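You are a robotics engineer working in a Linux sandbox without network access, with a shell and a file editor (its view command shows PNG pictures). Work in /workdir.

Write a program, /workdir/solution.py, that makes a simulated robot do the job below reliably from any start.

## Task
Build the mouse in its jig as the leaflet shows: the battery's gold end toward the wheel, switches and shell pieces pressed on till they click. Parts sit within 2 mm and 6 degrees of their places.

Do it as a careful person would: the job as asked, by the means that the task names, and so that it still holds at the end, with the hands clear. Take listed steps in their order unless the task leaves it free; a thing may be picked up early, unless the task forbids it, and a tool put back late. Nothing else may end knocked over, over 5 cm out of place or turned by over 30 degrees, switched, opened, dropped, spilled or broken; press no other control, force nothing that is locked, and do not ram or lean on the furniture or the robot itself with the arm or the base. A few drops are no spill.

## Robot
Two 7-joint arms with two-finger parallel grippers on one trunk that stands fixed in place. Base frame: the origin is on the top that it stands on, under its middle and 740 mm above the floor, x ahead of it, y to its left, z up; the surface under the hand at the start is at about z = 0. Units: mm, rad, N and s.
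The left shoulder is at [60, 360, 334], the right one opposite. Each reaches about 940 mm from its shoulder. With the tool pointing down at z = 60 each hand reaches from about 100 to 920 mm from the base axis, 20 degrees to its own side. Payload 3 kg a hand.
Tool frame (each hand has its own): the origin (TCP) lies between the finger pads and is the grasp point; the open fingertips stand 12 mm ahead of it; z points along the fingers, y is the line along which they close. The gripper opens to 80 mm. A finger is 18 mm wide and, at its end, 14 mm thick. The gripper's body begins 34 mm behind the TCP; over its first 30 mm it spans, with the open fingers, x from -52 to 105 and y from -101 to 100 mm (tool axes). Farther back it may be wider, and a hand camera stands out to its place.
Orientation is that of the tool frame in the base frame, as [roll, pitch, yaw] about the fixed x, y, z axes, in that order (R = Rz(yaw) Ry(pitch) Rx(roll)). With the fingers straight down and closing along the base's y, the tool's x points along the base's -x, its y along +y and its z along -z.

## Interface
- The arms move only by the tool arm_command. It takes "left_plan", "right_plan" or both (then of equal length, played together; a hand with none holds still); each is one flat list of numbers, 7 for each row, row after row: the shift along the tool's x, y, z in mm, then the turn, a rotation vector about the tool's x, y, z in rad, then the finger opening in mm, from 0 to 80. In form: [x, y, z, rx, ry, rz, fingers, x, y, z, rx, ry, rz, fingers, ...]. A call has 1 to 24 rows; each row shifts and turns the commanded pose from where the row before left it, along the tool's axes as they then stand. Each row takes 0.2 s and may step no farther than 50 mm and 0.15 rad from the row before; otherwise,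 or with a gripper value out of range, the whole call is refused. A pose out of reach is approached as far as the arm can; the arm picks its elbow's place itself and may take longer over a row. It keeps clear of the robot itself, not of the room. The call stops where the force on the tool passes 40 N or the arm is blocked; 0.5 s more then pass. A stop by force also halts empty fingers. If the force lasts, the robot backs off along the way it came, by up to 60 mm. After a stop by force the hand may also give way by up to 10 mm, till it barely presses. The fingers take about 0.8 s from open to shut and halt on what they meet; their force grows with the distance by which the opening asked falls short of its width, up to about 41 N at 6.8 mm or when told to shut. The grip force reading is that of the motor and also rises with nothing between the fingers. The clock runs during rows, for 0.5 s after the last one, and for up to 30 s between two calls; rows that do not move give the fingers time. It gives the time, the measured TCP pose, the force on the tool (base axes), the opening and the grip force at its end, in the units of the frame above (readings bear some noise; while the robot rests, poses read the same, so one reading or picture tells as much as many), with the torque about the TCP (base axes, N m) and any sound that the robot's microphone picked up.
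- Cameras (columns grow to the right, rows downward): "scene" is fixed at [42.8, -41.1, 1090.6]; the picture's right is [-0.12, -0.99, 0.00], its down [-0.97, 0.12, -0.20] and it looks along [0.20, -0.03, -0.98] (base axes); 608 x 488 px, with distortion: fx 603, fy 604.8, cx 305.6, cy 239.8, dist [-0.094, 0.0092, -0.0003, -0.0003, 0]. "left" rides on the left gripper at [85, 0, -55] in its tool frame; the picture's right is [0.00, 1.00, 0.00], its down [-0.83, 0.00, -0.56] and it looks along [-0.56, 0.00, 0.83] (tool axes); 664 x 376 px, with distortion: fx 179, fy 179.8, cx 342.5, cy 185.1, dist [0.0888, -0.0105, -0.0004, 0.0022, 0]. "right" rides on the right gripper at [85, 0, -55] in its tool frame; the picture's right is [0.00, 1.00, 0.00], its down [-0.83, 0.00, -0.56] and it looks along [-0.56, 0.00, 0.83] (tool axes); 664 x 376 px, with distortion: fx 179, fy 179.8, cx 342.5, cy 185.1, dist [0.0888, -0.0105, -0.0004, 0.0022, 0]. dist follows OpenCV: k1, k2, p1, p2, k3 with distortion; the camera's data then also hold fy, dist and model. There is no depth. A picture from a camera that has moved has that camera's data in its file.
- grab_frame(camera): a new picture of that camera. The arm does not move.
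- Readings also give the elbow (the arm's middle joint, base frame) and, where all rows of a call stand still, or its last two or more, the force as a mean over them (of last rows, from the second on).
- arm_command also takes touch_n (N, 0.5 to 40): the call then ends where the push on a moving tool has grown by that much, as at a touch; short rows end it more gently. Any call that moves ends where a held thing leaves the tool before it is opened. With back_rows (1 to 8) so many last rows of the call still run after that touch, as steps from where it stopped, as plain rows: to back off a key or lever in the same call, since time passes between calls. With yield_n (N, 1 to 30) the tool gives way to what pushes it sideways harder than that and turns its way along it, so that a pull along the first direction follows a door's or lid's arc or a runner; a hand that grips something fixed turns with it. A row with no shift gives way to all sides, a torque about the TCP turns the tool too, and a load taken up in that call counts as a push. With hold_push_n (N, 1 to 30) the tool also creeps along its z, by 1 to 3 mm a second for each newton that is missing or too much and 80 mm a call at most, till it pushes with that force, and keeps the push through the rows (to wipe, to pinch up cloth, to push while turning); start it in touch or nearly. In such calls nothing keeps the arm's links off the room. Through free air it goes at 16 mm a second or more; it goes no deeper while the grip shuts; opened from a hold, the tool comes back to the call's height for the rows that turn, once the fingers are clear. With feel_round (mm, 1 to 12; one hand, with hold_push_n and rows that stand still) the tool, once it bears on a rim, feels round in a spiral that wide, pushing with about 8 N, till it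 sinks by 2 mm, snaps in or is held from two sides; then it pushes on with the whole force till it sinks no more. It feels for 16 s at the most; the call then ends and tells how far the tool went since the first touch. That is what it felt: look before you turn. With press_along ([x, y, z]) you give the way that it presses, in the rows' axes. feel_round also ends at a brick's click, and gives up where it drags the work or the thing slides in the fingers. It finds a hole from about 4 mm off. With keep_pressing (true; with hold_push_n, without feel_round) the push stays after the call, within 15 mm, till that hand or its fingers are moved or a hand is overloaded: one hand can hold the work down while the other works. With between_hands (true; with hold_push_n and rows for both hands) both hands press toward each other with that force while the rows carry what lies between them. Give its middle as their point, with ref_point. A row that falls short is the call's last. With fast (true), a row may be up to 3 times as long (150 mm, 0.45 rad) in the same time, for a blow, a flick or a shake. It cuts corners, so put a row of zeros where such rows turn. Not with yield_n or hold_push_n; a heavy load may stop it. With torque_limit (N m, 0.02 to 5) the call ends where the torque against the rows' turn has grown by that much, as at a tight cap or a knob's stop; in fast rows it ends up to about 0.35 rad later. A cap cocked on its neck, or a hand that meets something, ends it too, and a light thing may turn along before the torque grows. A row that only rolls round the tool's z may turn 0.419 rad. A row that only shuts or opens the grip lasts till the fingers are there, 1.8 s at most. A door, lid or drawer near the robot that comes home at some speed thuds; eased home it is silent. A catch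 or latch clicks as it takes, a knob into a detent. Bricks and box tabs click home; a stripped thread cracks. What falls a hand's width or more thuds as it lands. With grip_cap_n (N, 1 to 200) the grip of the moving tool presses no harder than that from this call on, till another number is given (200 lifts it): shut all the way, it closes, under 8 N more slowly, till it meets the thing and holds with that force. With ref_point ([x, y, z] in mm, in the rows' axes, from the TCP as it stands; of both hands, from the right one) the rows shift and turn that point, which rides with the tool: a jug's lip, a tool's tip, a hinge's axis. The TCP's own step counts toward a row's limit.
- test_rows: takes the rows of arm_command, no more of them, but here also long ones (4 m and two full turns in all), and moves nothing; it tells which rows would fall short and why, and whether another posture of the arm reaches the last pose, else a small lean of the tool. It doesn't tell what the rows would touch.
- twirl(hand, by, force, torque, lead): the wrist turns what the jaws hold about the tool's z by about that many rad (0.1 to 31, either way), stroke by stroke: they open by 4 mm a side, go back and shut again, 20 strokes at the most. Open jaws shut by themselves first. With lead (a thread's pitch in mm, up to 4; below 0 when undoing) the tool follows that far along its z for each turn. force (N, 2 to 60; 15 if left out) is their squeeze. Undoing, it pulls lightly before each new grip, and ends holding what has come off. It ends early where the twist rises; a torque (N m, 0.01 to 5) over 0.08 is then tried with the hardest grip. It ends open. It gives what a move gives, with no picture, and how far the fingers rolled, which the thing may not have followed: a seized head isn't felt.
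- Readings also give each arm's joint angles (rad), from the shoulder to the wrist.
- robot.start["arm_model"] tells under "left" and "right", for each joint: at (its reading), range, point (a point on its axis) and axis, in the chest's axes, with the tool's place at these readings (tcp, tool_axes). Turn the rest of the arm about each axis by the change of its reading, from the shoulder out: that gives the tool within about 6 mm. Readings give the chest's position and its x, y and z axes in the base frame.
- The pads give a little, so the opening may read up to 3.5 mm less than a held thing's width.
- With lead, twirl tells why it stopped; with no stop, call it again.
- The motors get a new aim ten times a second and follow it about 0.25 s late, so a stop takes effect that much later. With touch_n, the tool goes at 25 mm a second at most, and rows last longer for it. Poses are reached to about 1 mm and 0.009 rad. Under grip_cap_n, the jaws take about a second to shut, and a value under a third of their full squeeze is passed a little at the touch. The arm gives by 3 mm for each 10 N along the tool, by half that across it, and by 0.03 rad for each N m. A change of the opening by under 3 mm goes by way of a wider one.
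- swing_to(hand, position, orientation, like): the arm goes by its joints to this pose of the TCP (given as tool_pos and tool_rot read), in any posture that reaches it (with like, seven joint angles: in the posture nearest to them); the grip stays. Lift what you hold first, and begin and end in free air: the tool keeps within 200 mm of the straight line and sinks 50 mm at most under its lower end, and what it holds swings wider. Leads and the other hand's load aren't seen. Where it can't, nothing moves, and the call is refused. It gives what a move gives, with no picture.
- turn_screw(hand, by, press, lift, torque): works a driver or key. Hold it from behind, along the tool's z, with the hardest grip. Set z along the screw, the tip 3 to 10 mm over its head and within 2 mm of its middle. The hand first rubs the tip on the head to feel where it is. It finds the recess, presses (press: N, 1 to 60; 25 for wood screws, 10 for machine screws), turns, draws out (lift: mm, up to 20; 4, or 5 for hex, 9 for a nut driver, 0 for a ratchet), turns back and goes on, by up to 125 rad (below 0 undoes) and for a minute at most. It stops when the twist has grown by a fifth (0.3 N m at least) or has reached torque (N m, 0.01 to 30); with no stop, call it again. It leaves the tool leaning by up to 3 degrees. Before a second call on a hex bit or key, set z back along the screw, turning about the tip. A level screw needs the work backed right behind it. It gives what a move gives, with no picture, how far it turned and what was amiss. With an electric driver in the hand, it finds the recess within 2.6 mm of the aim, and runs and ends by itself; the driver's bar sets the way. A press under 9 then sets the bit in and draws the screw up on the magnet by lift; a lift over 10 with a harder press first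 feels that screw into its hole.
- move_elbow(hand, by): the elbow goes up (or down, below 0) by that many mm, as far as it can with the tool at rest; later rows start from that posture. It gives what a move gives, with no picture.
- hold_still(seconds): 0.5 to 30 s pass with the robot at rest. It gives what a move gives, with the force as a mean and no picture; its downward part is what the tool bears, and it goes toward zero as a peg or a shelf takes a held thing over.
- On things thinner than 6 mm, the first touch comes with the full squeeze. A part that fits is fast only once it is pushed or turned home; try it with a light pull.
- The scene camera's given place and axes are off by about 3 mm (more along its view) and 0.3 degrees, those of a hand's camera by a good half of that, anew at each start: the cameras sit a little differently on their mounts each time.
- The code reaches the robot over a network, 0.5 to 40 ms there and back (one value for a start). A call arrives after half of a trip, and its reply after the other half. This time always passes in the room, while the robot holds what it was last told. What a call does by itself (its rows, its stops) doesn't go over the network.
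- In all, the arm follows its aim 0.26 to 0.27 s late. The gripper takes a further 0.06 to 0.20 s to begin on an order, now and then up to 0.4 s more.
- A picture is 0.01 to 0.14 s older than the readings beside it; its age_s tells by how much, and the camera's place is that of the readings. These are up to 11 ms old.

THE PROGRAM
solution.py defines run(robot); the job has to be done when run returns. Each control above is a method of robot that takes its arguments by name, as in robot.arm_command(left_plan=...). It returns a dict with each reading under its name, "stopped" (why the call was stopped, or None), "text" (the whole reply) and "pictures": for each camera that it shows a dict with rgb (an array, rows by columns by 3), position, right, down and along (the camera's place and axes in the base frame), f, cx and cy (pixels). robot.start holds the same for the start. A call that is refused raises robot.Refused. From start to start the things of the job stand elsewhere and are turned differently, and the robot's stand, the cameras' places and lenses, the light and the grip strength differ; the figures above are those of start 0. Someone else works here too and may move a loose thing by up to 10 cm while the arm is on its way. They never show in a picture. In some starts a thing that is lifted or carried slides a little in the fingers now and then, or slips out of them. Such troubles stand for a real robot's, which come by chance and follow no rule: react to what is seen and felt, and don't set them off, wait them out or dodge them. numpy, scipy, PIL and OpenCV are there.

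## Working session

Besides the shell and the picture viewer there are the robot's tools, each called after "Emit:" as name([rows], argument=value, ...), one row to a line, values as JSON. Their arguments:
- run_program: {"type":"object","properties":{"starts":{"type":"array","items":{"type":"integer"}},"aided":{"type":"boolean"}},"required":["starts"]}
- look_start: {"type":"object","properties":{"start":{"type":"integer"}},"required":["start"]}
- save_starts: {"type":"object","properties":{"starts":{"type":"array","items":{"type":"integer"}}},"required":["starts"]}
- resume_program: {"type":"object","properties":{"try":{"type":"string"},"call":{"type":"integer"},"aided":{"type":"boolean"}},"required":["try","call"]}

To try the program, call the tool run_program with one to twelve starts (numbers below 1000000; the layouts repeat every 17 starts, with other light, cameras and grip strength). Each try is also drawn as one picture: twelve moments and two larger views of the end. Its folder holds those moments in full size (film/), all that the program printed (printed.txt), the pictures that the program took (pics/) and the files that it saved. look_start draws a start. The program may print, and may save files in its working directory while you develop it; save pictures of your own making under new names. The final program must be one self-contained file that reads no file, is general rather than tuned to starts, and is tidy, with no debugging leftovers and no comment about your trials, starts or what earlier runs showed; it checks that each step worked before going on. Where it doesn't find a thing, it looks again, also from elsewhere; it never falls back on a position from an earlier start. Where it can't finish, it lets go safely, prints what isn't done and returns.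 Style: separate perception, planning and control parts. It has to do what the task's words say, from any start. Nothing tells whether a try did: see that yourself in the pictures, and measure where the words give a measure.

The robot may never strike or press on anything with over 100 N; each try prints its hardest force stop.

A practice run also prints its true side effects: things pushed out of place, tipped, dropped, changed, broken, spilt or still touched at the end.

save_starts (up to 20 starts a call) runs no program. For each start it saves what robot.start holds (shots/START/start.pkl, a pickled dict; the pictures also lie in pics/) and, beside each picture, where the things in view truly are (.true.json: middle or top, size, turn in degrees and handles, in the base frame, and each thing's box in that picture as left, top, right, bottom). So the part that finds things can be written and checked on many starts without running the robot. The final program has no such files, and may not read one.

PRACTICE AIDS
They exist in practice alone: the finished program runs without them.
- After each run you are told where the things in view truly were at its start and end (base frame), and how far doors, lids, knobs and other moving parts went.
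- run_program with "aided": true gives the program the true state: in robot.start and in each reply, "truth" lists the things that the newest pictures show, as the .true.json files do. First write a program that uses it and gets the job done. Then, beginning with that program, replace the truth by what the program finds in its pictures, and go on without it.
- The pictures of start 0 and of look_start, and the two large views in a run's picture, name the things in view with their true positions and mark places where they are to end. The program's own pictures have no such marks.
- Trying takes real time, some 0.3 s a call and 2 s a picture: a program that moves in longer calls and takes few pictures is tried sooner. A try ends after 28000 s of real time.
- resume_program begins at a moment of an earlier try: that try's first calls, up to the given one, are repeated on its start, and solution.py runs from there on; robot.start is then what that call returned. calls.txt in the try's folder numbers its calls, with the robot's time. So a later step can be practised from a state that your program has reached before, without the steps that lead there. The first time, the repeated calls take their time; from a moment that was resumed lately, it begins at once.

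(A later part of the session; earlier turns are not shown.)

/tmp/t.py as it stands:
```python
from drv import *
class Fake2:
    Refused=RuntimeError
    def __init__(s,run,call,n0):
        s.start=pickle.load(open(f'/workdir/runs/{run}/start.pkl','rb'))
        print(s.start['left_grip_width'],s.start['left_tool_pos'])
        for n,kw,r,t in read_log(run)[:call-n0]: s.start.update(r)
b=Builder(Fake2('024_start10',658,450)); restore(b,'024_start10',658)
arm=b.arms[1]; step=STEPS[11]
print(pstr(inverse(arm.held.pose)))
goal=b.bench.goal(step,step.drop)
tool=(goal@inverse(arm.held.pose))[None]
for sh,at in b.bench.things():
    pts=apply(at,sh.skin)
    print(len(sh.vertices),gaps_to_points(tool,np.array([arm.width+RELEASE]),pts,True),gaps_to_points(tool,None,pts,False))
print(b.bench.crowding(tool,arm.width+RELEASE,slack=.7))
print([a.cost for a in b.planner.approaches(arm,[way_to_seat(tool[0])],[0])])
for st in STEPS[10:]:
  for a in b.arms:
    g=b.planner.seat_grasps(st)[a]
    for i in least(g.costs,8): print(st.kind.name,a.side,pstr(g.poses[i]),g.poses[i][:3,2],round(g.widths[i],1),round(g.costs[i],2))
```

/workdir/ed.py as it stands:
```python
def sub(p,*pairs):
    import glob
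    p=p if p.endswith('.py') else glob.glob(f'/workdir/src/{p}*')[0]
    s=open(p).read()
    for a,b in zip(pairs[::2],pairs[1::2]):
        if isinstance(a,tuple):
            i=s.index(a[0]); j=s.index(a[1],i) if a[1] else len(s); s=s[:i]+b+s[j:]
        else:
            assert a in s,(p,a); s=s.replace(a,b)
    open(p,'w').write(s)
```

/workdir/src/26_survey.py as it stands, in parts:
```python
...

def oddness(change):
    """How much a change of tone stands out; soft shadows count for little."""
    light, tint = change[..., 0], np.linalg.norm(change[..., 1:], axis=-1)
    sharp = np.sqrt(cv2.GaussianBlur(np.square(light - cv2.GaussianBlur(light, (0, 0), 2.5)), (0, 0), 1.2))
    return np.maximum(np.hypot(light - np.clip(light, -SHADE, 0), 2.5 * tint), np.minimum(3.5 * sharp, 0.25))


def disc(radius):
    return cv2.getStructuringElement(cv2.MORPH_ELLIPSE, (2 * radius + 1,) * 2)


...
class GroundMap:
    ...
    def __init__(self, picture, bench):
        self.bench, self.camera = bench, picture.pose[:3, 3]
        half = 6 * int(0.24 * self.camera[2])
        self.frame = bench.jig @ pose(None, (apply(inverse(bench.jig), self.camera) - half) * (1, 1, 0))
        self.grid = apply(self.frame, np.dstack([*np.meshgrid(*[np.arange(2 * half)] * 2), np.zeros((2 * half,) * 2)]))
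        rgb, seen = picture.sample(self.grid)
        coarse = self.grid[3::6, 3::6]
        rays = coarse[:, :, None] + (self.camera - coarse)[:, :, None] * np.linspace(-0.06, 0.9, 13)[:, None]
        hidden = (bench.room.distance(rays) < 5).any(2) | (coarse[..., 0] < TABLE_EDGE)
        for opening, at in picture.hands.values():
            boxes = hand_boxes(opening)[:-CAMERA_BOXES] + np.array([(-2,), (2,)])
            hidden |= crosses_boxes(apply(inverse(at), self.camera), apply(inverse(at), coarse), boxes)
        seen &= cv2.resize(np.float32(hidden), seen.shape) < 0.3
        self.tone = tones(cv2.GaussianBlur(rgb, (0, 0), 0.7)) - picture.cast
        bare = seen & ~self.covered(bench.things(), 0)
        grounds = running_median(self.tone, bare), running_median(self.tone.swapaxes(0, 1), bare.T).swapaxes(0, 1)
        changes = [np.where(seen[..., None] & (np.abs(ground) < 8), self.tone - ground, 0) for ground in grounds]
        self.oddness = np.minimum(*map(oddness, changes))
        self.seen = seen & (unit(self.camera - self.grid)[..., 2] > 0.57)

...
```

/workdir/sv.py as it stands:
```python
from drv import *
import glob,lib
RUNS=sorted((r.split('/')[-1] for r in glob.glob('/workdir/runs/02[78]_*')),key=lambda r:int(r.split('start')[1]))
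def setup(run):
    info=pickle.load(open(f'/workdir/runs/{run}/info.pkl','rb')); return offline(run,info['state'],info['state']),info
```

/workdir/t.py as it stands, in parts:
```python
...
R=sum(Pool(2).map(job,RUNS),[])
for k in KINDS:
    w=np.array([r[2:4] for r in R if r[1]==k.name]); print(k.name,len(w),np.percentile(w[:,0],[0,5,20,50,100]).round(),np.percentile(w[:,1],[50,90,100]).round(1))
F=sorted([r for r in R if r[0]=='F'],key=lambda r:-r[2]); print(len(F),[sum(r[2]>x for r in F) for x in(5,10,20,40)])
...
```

View /workdir/v/a.jpg

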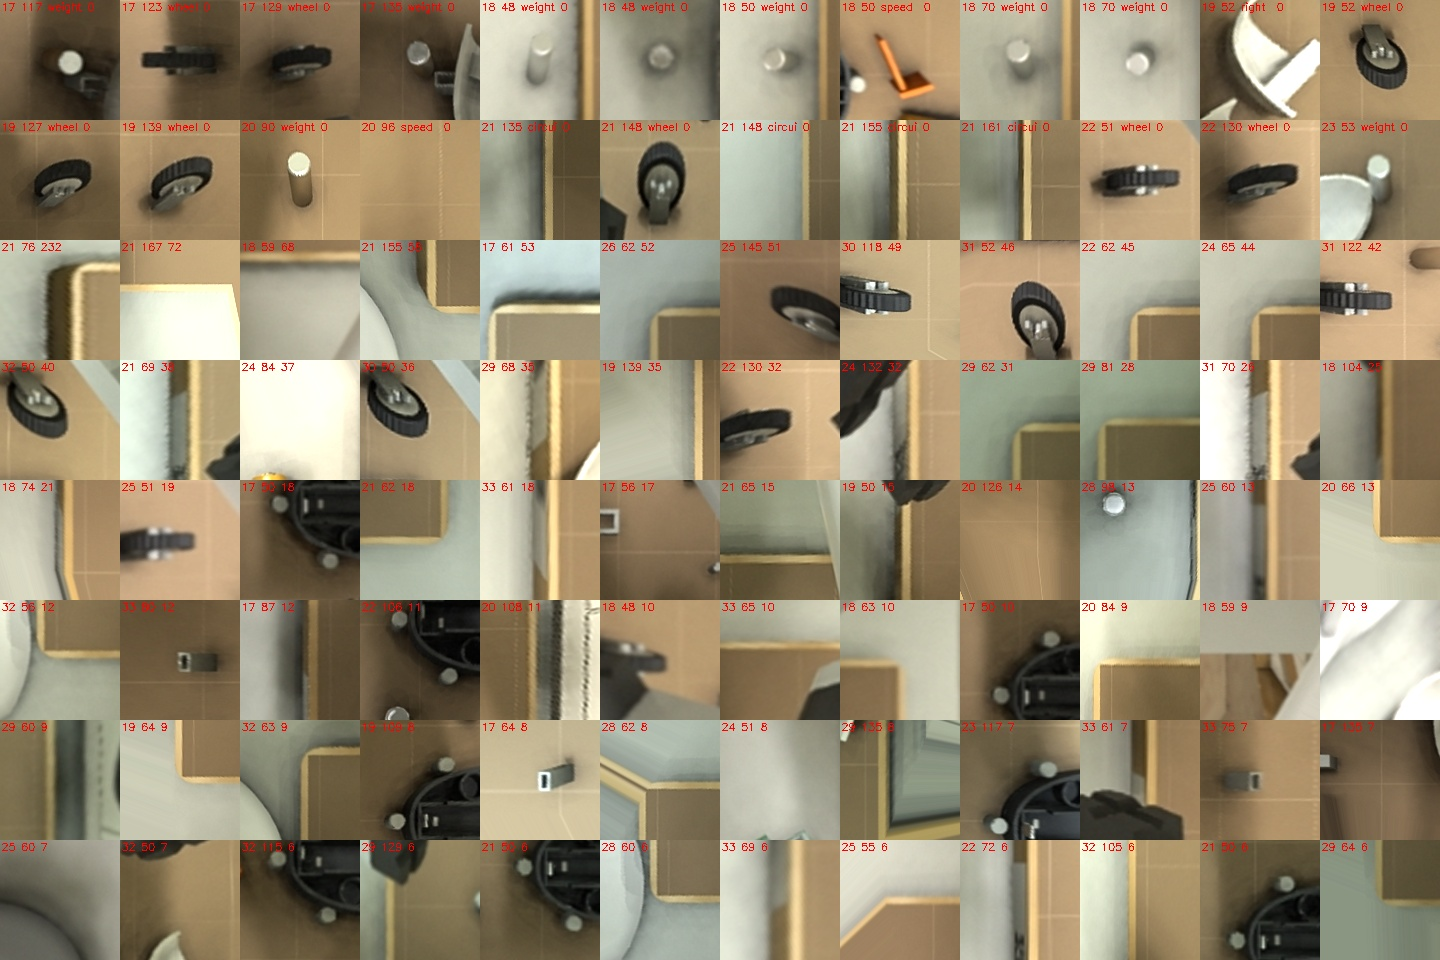

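```bash
cd /workdir && python - <<'E'
from ed import sub
sub('26',("        changes = [np.where","        self.seen = seen &"),'''        self.oddness = np.minimum(*(oddness(self.tone, ground, seen) for ground in grounds))
''',("def oddness(change):","    light, tint"),'''def oddness(tone, ground, seen):
    """How much the tones stand out from those of the ground; soft shadows count for little."""
    change = tone - np.clip(tone, cv2.erode(ground, disc(1)), cv2.dilate(ground, disc(1)))
    change *= seen[..., None] & (np.abs(change) < 5)
''')
sub('t.py',"for k in KINDS:\n","for k in set(KINDS)-{WHEEL}:\n")
E
time python t.py
```

```text
lens 68 [  45.   62.  188.  221. 1342.] [ 0.8  8.7 97.2]
switch 125 [  44.   62.   85.  111. 2336.] [ 0.7  3.1 54.2]
battery 71 [ 254.  441.  537.  590. 1089.] [ 2.5  7.3 16.3]
palm cover 50 [ 466.  622.  919. 1564. 2380.] [ 7.7 16.4 31.7]
nose strip 81 [  36.   63.  122.  158. 2044.] [ 2.7  4.9 50.1]
right button 62 [  85.  109.  163.  599. 2045.] [ 8.  21.3 39.4]
circuit board 69 [   0.   11.  642.  859. 1013.] [ 7.  14.4 23.9]
left button 64 [ 121.  145.  464.  996. 2045.] [ 4.5 14.3 34.3]
weight 143 [  14.   20.   67.   99. 1357.] [ 3.8 21.7 48.1]
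speed key 71 [   0.  136.  162.  223. 1002.] [ 4.9  8.6 47.5]
410 [np.int64(280), np.int64(153), np.int64(73), np.int64(25)]
real	0m27.091s
user	0m52.522s
sys	0m0.773s
```

View /workdir/v/a.jpg

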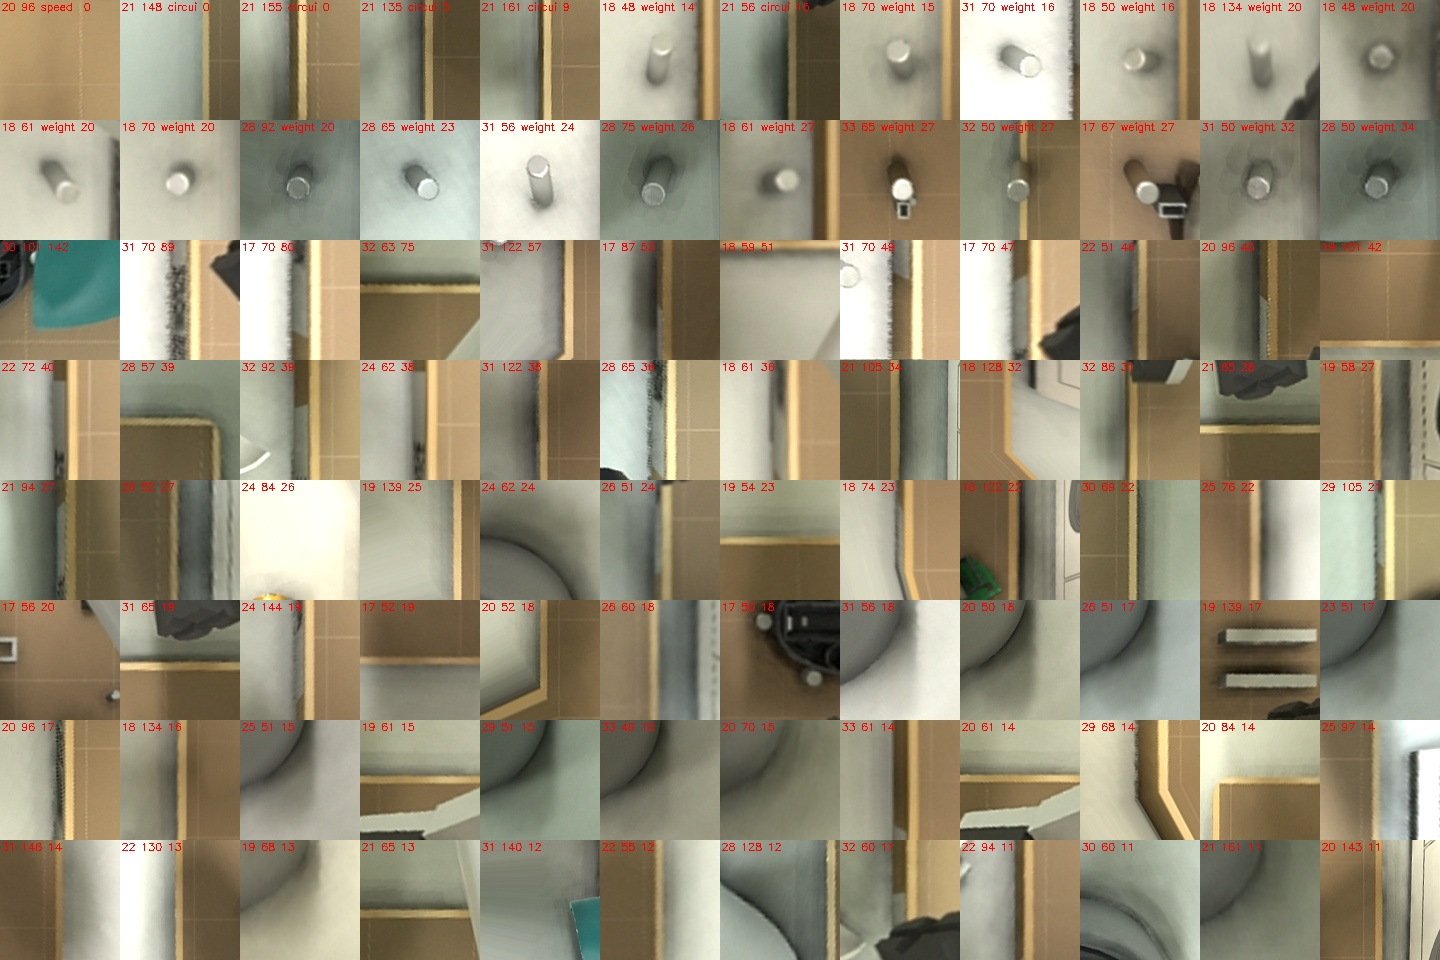

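```bash
cd /workdir && ls && wc -l src/* && cat src/00_head.py src/10_mesh.py src/15_parts.py
```

```text
__pycache__
cam.py
db.pkl
dev.py
dev_a.py
dev_b.py
drv.py
ed.py
fitm.py
fv.py
lg.py
lib.py
mdl.py
mont.py
pics
runs
shots
solution.py
src
start0
sv.py
t.py
t1.py
t10.py
t11.py
t2.py
t3.py
t4.py
t5.py
t6.py
t7.py
t8.py
t9.py
truth.py
v
vw.py
    94 src/00_head.py
    83 src/10_mesh.py
   192 src/15_parts.py
    25 src/17_hand.py
   236 src/20_view.py
    74 src/22_calib.py
   217 src/24_fit.py
   108 src/26_survey.py
   183 src/40_kin.py
   146 src/42_grasp.py
   266 src/44_plan.py
   141 src/60_arm.py
   283 src/62_builder.py
  2048 total
"""Builds the wireless mouse in its jig with a two-armed robot."""

import functools
import itertools
from dataclasses import dataclass, field

import cv2
import numpy as np
from scipy import ndimage
from scipy.optimize import least_squares
from scipy.spatial import ConvexHull, cKDTree
from scipy.spatial.transform import Rotation


# =============================================================================
# GEOMETRY (millimetres and radians; a pose is a 4 x 4 matrix)
# =============================================================================

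X, Y, Z = np.eye(3)
DOWN = np.diag([-1.0, 1.0, -1.0])


def unit(v):
    v = np.asarray(v, float)
    return v / np.maximum(np.linalg.norm(v, axis=-1, keepdims=True), 1e-12)


def turn(vector):
    return Rotation.from_rotvec(vector).as_matrix()


def turn_vector(matrix):
    return Rotation.from_matrix(matrix).as_rotvec()


def pose(rotation=None, position=(0, 0, 0)):
    result = np.eye(4)
    if rotation is not None:
        result[:3, :3] = rotation
    result[:3, 3] = position
    return result


def inverse(p):
    return pose(p[:3, :3].T, -p[:3, :3].T @ p[:3, 3])


def apply(p, points):
    return np.asarray(points, float) @ p[:3, :3].T + p[:3, 3]


def apply_each(poses, points):
    return points @ poses[:, :3, :3].transpose(0, 2, 1) + poses[:, None, :3, 3]


def shifted(p, shift):
    return pose(p[:3, :3], p[:3, 3] + shift)


def turned_about(p, vector, point):
    rotation = turn(vector)
    return pose(rotation, point - rotation @ point) @ p


def difference(a, b):
    """The shift and the turn that lead from pose b to pose a, in the common axes."""
    return a[:3, 3] - b[:3, 3], turn_vector(a[:3, :3] @ b[:3, :3].T)


def halfway(a, b):
    shift, twist = difference(a, b)
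    return pose(turn(twist / 2) @ b[:3, :3], b[:3, 3] + shift / 2)


def separation(a, b):
    return tuple(float(np.linalg.norm(d)) for d in difference(a, b))


def tool_axes(along, closing):
    along = unit(along)
    closing = unit(closing - along * np.dot(closing, along))
    return np.column_stack([np.cross(closing, along), closing, along])


def box_distance(points, low, high):
    """Signed distance to a box whose edges follow the axes."""
    d = np.maximum(np.asarray(low) - points, points - np.asarray(high))
    return np.linalg.norm(np.maximum(d, 0), axis=-1) + np.minimum(d.max(axis=-1), 0)


def segment_distance(points, a, b):
    a, b = np.asarray(a, float), np.asarray(b, float)
    share = np.clip((points - a) @ (b - a) / np.dot(b - a, b - a), 0, 1)
    return np.linalg.norm(points - a - share[..., None] * (b - a), axis=-1)
def loft(rings, colour, hollow=False):
    """A solid through a series of closed outlines: (vertices, triangles, colour)."""
    rings = np.array(rings, float)
    count, size = rings.shape[:2]
    index = np.arange(count * size).reshape(count, size)
    lower, upper = (index, np.roll(index, -1, 0)) if hollow else (index[:-1], index[1:])
    quads = [np.stack([lower, np.roll(lower, -1, 1), np.roll(upper, -1, 1), upper], -1).reshape(-1, 4)]
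    if not hollow:
        i = np.arange(size // 2 - 1)
        cap = np.stack([i, i + 1, size - 2 - i, size - 1 - i], -1)
        quads += [cap[:, ::-1], cap + index[-1, 0]]
    quads, vertices = np.concatenate(quads), rings.reshape(-1, 3)
    triangles = np.r_[quads[:, :3], quads[:, [0, 2, 3]]]
    if np.linalg.det(vertices[triangles]).sum() < 0:
        triangles = triangles[:, ::-1]
    return vertices, triangles, colour


def rectangle(x, y, width, length):
    return np.array([(-1, -1), (1, -1), (1, 1), (-1, 1)]) * (width / 2, length / 2) + (x, y)


def circle(x, y, radius, sides=20):
    angles = np.arange(sides) * 2 * np.pi / sides
    return np.c_[x + radius * np.cos(angles), y + radius * np.sin(angles)]


def prism(outline, low, high, colour, axis=2):
    return loft([np.insert(np.array(outline, float), axis, level, 1) for level in (low, high)], colour)


def tube(outer, inner, low, high, colour):
    walls = (outer, low), (outer, high), (inner, high), (inner, low)
    return loft([np.insert(outline, 2, level, 1) for outline, level in walls], colour, hollow=True)


def socket(x, y, width, length, wall, low, high, colour):
    return tube(rectangle(x, y, width + 2 * wall, length + 2 * wall), rectangle(x, y, width, length), low, high, colour)


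class Shape:
    """A rigid thing made of solids, with what is needed to draw it and to keep clear of it."""

    def __init__(self, solids):
        starts = np.cumsum([0] + [len(vertices) for vertices, _, _ in solids])
        self.vertices = np.concatenate([vertices for vertices, _, _ in solids])
        self.triangles = np.concatenate([solid[1] + start for solid, start in zip(solids, starts)])
        self.colours = np.concatenate([np.full(len(triangles), colour) for _, triangles, colour in solids])
        a, b, c = self.vertices[self.triangles.T]
        self.normals = unit(np.cross(b - a, c - a))
        self.levels = (self.normals * a).sum(1)
        self.centre = (self.vertices.min(0) + self.vertices.max(0)) / 2
        self.radius = np.linalg.norm(self.vertices - self.centre, axis=1).max()

    def edges(self):
        """The ends of each edge, the two triangles that meet there, and whether it is sharp."""
        ends = np.sort(self.triangles[:, [[0, 1], [1, 2], [2, 0]]].reshape(-1, 2), 1)
        order = np.lexsort(ends.T)
        faces = (order // 3).reshape(-1, 2)
        bend = (self.normals[faces[:, 0]] * self.normals[faces[:, 1]]).sum(1)
        bent = bend < 1 - 1e-7
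        return ends[order[::2]][bent], faces[bent], bend[bent] < 0.8

    def skin(self):
        """Points all over the surface, about a millimetre apart."""
        points = []
        for corners in self.vertices[self.triangles]:
            steps = int(np.linalg.norm(corners - np.roll(corners, 1, 0), axis=1).max()) + 1
            i, j = np.tril_indices(steps + 1)
            points.append(np.c_[steps - i, i - j, j] @ corners / steps)
        points = np.concatenate([self.vertices] + points)
        return points[np.unique(np.round(points), axis=0, return_index=True)[1]]

    def rests(self):
        """The directions that point up when the thing lies still on a table."""
        corners = self.vertices[self.triangles]
        volumes = np.linalg.det(corners)
        faces = ConvexHull(self.vertices - volumes @ corners.sum(1) / (4 * volumes.sum())).equations
        ups = -faces[np.argsort(-faces[:, 3].round(3), kind="stable"), :3]
        return [up for i, up in enumerate(ups) if (ups[:i] @ up < 0.93).all()]
# =============================================================================
# MODELS: the parts, the work board and the hand
# (mouse frame: origin on the board under the base's middle, y toward the nose, z up)
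# =============================================================================

DARK, GREY, STEEL, GREEN, RED, ORANGE, TEAL, BLUE, GOLD, CREAM, CLEAR, BROWN = range(12)
RIM = 8.0
FLOOR = 2.6
DECK = 9.0
PLATE = 1.7
SOCKET_TOP = 14.1


def block(x, y, width, length, low, high, colour):
    return prism(rectangle(x, y, width, length), low, high, colour)


def squircle(angles, power):
    c, s = np.cos(angles), np.sin(angles)
    radius = (np.abs(c) ** power + np.abs(s) ** power) ** (-1 / power)
    return radius * c, radius * s


def shell(start, size, powers, slope, squareness, cut=None):
    """Rings round a piece of the mouse's dome, from y = start to its tip; with `cut`, only beyond that x."""
    skins = []
    for width, length, height in (size, size - np.sign(size) * (1.7, 2.1, 2.1)):
        way = np.linspace(0, 1, 12)[:, None] ** 1.2 * np.arccos(((cut or 1.5) * 1.01 / width) ** (powers[1] / 2))
        share, half = np.sin(way) ** (2 / powers[0]), width * np.cos(way) ** (2 / powers[1])
        rise = height * (1 - share ** powers[2]) ** (1 / powers[3]) * (1 + slope * share)
        power = squareness[0] + (squareness[1] - squareness[0]) * share
        arc = np.arctan2((1 - (cut / half) ** power) ** (1 / power), cut / half) if cut else np.pi
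        x, z = squircle(np.linspace(0, 1, 9 if cut else 17) * arc, power)
        skins.append(np.dstack([half * x, np.broadcast_to(start + length * share, x.shape), RIM + rise * z]))
    return np.concatenate([skins[0], skins[1][:, ::-1]], 1)


def shell_post(x, y, length, top, colour):
    inner, outer = x - np.sign(x) * 1.9, x + np.sign(x) * 1.9
    return prism([(inner, 2.7), (outer, 2.7), (outer, top - 4.5), (inner, top)], y - length / 2, y + length / 2, colour, 1)


def wheel_forks(x, y, low, colour):
    solids = []
    for side in (-5.6, 5.6):
        solids.append(block(x + side, y, 3.1, 10, max(low, 0), low + 13, colour))
        for end in (-1, 1):
            prong = np.array([(1.7, 13), (5, 13), (5, 17.3), (2.9, 17.3)]) * (end, 1) + (y, low)
            solids.append(prism(prong, x + side - 1.55, x + side + 1.55, colour, 0))
    return solids


PIN_RADIUS = 3.9
PINS = np.insert([(0, 60.8), (0, -60.8), (31.6, 31.05), (-31.6, 31.05), (28.05, -36.3), (-28.05, -36.3)], 2, 5.4, 1)


def base_shape():
    angles = np.arange(56) * 2 * np.pi / 56
    x, y = squircle(angles, np.where(angles < np.pi, 3.24, 1.87))
    outer, inner = (np.c_[(28 - wall) * x, (np.where(y > 0, 57.6, 54.6) - wall) * y - 1.6] for wall in (0, 2))
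    solids = [prism(inner, 0, FLOOR, DARK), tube(outer, inner, 0, RIM, DARK),
              socket(0, 10.8, 19.5, 13.4, 0.9, FLOOR, 4.5, DARK), socket(0, -24.6, 15.9, 51.9, 1, FLOOR, 8.3, DARK),
              socket(0, 51.2, 5.6, 3.2, 1.1, FLOOR, SOCKET_TOP, DARK),
              block(0, -9.5, 6.8, 1.5, FLOOR, 2.7, STEEL), block(0, -9.5, 1.5, 6.8, FLOOR, 2.7, STEEL),
              block(0, -41.6, 4.8, 1.6, FLOOR, 2.7, STEEL),
              block(0, 1.5, 8.1, 0.8, FLOOR, 11.2, STEEL), block(0, -50.9, 6.1, 0.8, FLOOR, 10.1, STEEL)]
    for side in (-1, 1):
        solids += [socket(side * 19.5, 14.5, 4.8, 10.8, 1.2, FLOOR, SOCKET_TOP, DARK),
                   socket(side * 19, -6.3, 4.8, 6.8, 1.2, FLOOR, SOCKET_TOP, DARK),
                   tube(circle(side * 16.7, -24.5, 7.2), circle(side * 16.7, -24.5, 6), FLOOR, 6, DARK),
                   prism(circle(side * 18, 27.6, 2.9, 12), FLOOR, DECK, DARK),
                   prism(circle(side * 18, 27.6, 1.4, 12), DECK, 12.9, DARK),
                   prism(circle(side * 11, 41.9, 2.3, 12), FLOOR, DECK, DARK),
                   block(side * 12, 12, 1.4, 9.8, FLOOR, DECK, DARK)]
    return Shape(solids)


def board_shape():
    wing = np.array([(22, 23.1), (22, 34.7), (17.1, 46)])
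    solids = [prism(np.r_[wing, wing[::-1] * (-1, 1)], 0, PLATE, GREEN),
              tube(rectangle(0, 14.3, 26, 17.6), rectangle(0, 11.4, 13.1, 6.1), 0, PLATE, GREEN),
              socket(0, 20.5, 6.6, 2.6, 1.4, PLATE, 7, DARK)]
    for side in (-1, 1):
        solids += [socket(side * 12.1, 37, 7.2, 13.7, 1.2, PLATE, 2.9, DARK),
                   block(side * 10.5, 11.6, 4.8, 7.1, PLATE, 2.1, DARK),
                   prism(circle(side * 18, 27.6, 1.8, 12), -0.05, PLATE + 0.05, DARK)]
    return Shape(solids + wheel_forks(0, 34.1, PLATE, STEEL))


def button_shape(side):
    rings = shell(4.95, np.array([27.85, 51.4, 31.1]), (3.04, 3.11, 2.65, 2.61), -0.1, (3.0, 1.65), cut=5.2)
    return Shape([loft(rings * (side, 1, 1), CREAM), shell_post(side * 19.5, 14.5, 10, 31, CREAM)])


def cover_shape():
    rings = shell(4.8, np.array([27.8, -60.6, 31.5]), (2.7, 2.13, 2.17, 2.6), 0.135, (3.17, 2.76))
    return Shape([loft(rings, TEAL)] + [shell_post(x, -6.3, 6, 32, TEAL) for x in (-19, 19)])


def nose_shape():
    share = np.linspace(0, 1, 7)
    bow = 56 + 0.4 * share - 2.7 * share ** 4
    outer, inner = np.c_[bow - 5.8 * share ** 2, RIM + 19.1 * share], np.c_[bow - 2 - 3.9 * share ** 2, RIM + 17.2 * share]
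    return Shape([prism(np.r_[outer, inner[::-1]], -4.7, 4.7, DARK, 0), block(0, 51.2, 4.8, 2.8, 2.7, 19, DARK)])


def spins(axis, count):
    return [pose(turn(axis * 2 * np.pi * i / count)) for i in range(count)]


@dataclass(eq=False)
class Kind:
    """A kind of part. A hold is a point between the pads, the span between them, and a cost."""
    name: str
    shape: Shape
    holds: list
    symmetries: list = field(default_factory=lambda: [np.eye(4)])
    round_about: np.ndarray = None
    mirrors: float = 0.1
    rests: list = field(default_factory=list)


def button_kind(name, side):
    holds = [((19.5, 14.5, 9), 10 * Y, 0), ((16, 22, 22.5), (21.9, 0, -28.9), 0.5), ((16, 30.5, 13), (-21, 51, 0), 0),
             ((17, 30.5, 13), (-13, 53, 0), 0.2)]
    mirror = np.array([side, 1, 1])
    return Kind(name, button_shape(side), [(point * mirror, span * mirror, cost) for point, span, cost in holds],
                rests=[unit((-0.94, -0.14, -0.305) * mirror)])


BASE = Kind("base", base_shape(), [])
LENS = Kind("lens", Shape([block(0, 0, 18, 12, 0, 3.8, CLEAR), block(0, 0, 12, 4.8, 3.8, 15, CLEAR)]),
            [((0, 0, 12.5), 5 * Y, 0), ((0, 0, 12.5), 12 * X, 0.6), ((0, 0, 2), 12 * Y, 0.5), ((0, 0, 2), 18 * X, 0.5)],
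            spins(Z, 2))
CIRCUIT = Kind("circuit board", board_shape(),
               [((0, 34.1, 12), 14 * X, 0), ((0, 29, 1), 44 * X, 0.5), ((0, 13, 1), 26 * X, 0.6), ((0, 26, 1), 40 * Y, 0.5)])
SWITCH = Kind("switch", Shape([block(0, 0, 5.9, 12.7, 0, 8.7, RED), block(0, 0, 2.7, 2, 8.7, 9.5, CREAM)]),
              [((0, 0, 6.6), 13 * Y, 0), ((0, 0, 6.6), 6 * X, 0), ((0, 0, 2), 13 * Y, 0.2), ((0, 4, 4.4), 6 * X, 0.3)],
              spins(Z, 2))
WHEEL = Kind("wheel", Shape([prism(circle(0, 0, 11.6, 28), -3.5, 3.5, DARK, 0), prism(circle(0, 0, 8.7), -3.6, 3.6, GREY, 0),
                             prism(circle(0, 0, 1.4, 12), -7, 7, GREY, 0)]),
             [((0, 0, 7.5), 7 * X, 0), ((0, 0, 0), 23 * Y, 0.5)], [a @ b for a in spins(X, 12) for b in spins(Z, 2)], X)
BATTERY = Kind("battery", Shape([prism(circle(0, 0, 7), -24.2, 9.7, BLUE, 1), prism(circle(0, 0, 7), 9.7, 24.3, GOLD, 1),
                                 prism(circle(0, 0, 2.3, 12), 24.3, 25, STEEL, 1)]),
               [((0, 0, 0), 14 * X, 0), ((0, -13, 0), 14 * X, 0.4), ((0, 13, 0), 14 * X, 0.4)], spins(Y, 24), Y)
WEIGHT = Kind("weight", Shape([prism(circle(0, 0, 5.45), -6.9, 6.9, STEEL)]),
              [((0, 0, 5.4), 11 * X, 0), ((0, 0, 0), 11 * X, 0)], [a @ b for a in spins(Z, 12) for b in spins(X, 2)], Z, 0.7)
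KEY = Kind("speed key", Shape([block(0, 0, 5.8, 2.1, 0, 25, ORANGE),
                               prism([(3, 24.3), (3, 26.4), (-13, 27.9), (-13, 25.8)], -4.5, 4.5, ORANGE, 0)]),
           [((0, 0, 5), 2 * Y, 0), ((0, 0, 12), 2 * Y, 0), ((0, 0, 5), 6 * X, 0.3), ((0, -5, 26.1), 9 * X, 0),
            ((0, -5, 26.1), (0, 16, -1.5), 0.4)])
NOSE = Kind("nose strip", nose_shape(), [((0, 54.6, 10), 9 * X, 0.1), ((0, 53.5, 17), 9 * X, 0), ((0, 50.5, 23), 9 * X, 0.1)])
LEFT_BUTTON, RIGHT_BUTTON = button_kind("left button", -1), button_kind("right button", 1)
COVER = Kind("palm cover", cover_shape(), [((0, -4, 13), 56 * X, 0)])
KINDS = LENS, CIRCUIT, SWITCH, WHEEL, BATTERY, WEIGHT, KEY, NOSE, LEFT_BUTTON, RIGHT_BUTTON, COVER


@dataclass(eq=False)
class Step:
    """A part's place in the mouse. Its foot enters the seat `lead` above it; from `drop` above, it may be let go."""
    kind: Kind
    place: tuple
    foot: tuple
    lead: float
    drop: float = 0.0
    clicks: bool = False


STEPS = [Step(LENS, (0, 11, FLOOR), (0, 0, 0), 2),
         Step(CIRCUIT, (0, 0, DECK), (0, 22, 0), 8.5),
         Step(SWITCH, (-12.1, 37, DECK + PLATE), (0, 0, 0), 1.5, clicks=True),
         Step(SWITCH, (12.1, 37, DECK + PLATE), (0, 0, 0), 1.5, clicks=True),
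         Step(WHEEL, (0, 34.1, DECK + 15.8), (0, 0, -6), 14),
         Step(BATTERY, (0, -24.7, FLOOR + 7), (0, 0, 0), 8.6, 3),
         Step(WEIGHT, (-16.7, -24.5, FLOOR + 6.9), (0, 0, -6.9), 4.6, 2.4),
         Step(WEIGHT, (16.7, -24.5, FLOOR + 6.9), (0, 0, -6.9), 4.6, 2.4),
         Step(KEY, (0, 20.5, DECK + PLATE), (0, 0, 0), 5.2, clicks=True),
         Step(NOSE, (0, 0, 0), (0, 51.2, 2.7), 11.4, clicks=True),
         Step(LEFT_BUTTON, (0, 0, 0), (-19.5, 14.5, 2.7), 11.4, 6, clicks=True),
         Step(RIGHT_BUTTON, (0, 0, 0), (19.5, 14.5, 2.7), 11.4, 6, clicks=True),
         Step(COVER, (0, 0, 0), (0, -6.3, 2.7), 11.4, clicks=True)]

BOARD_LOW, BOARD_HIGH = np.array([-400, -110, -12]), np.array([400, 210, 0])
LEAFLET_FOOT = pose(turn(Z * np.pi / 2), (0, 226, -12))
LEAFLET_TOP = 268.0
WHEEL_STAND = pose(None, (-85, 5, 14.1))
HOLDERS = Shape([block(x, y, width, length, 0, height, GREY) for xs, ys, width, length, height in (
    ((-110, 110), (75,), 7, 13, 11.1), ((-117.2, 117.2), (80.3,), 4, 4, 5.4), ((-106.4, 106.4), (112.1,), 4, 4, 5.4),
    ((-244, -206), (40,), 7, 9, 11.1), ((-241.1, -208.9), (-1.9,), 4, 4, 5.4), ((-161, -139), (5,), 6, 44, 8.1),
    ((-185, -140), (-60,), 12.1, 19, 2.7), ((78.6, 97.3), (-53, -17), 3.2, 5.8, 7), ((150,), (5,), 8, 6, 11.1),
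    ((150,), (10.7,), 4, 4, 5.4), ((210,), (5,), 9, 5, 6.7)) for x in xs for y in ys]
    + wheel_forks(-85, 5, -0.3, GREY) + [prism(circle(x, y, 3.75), 0, 5.9, GREY) for x, y, _ in PINS])
```

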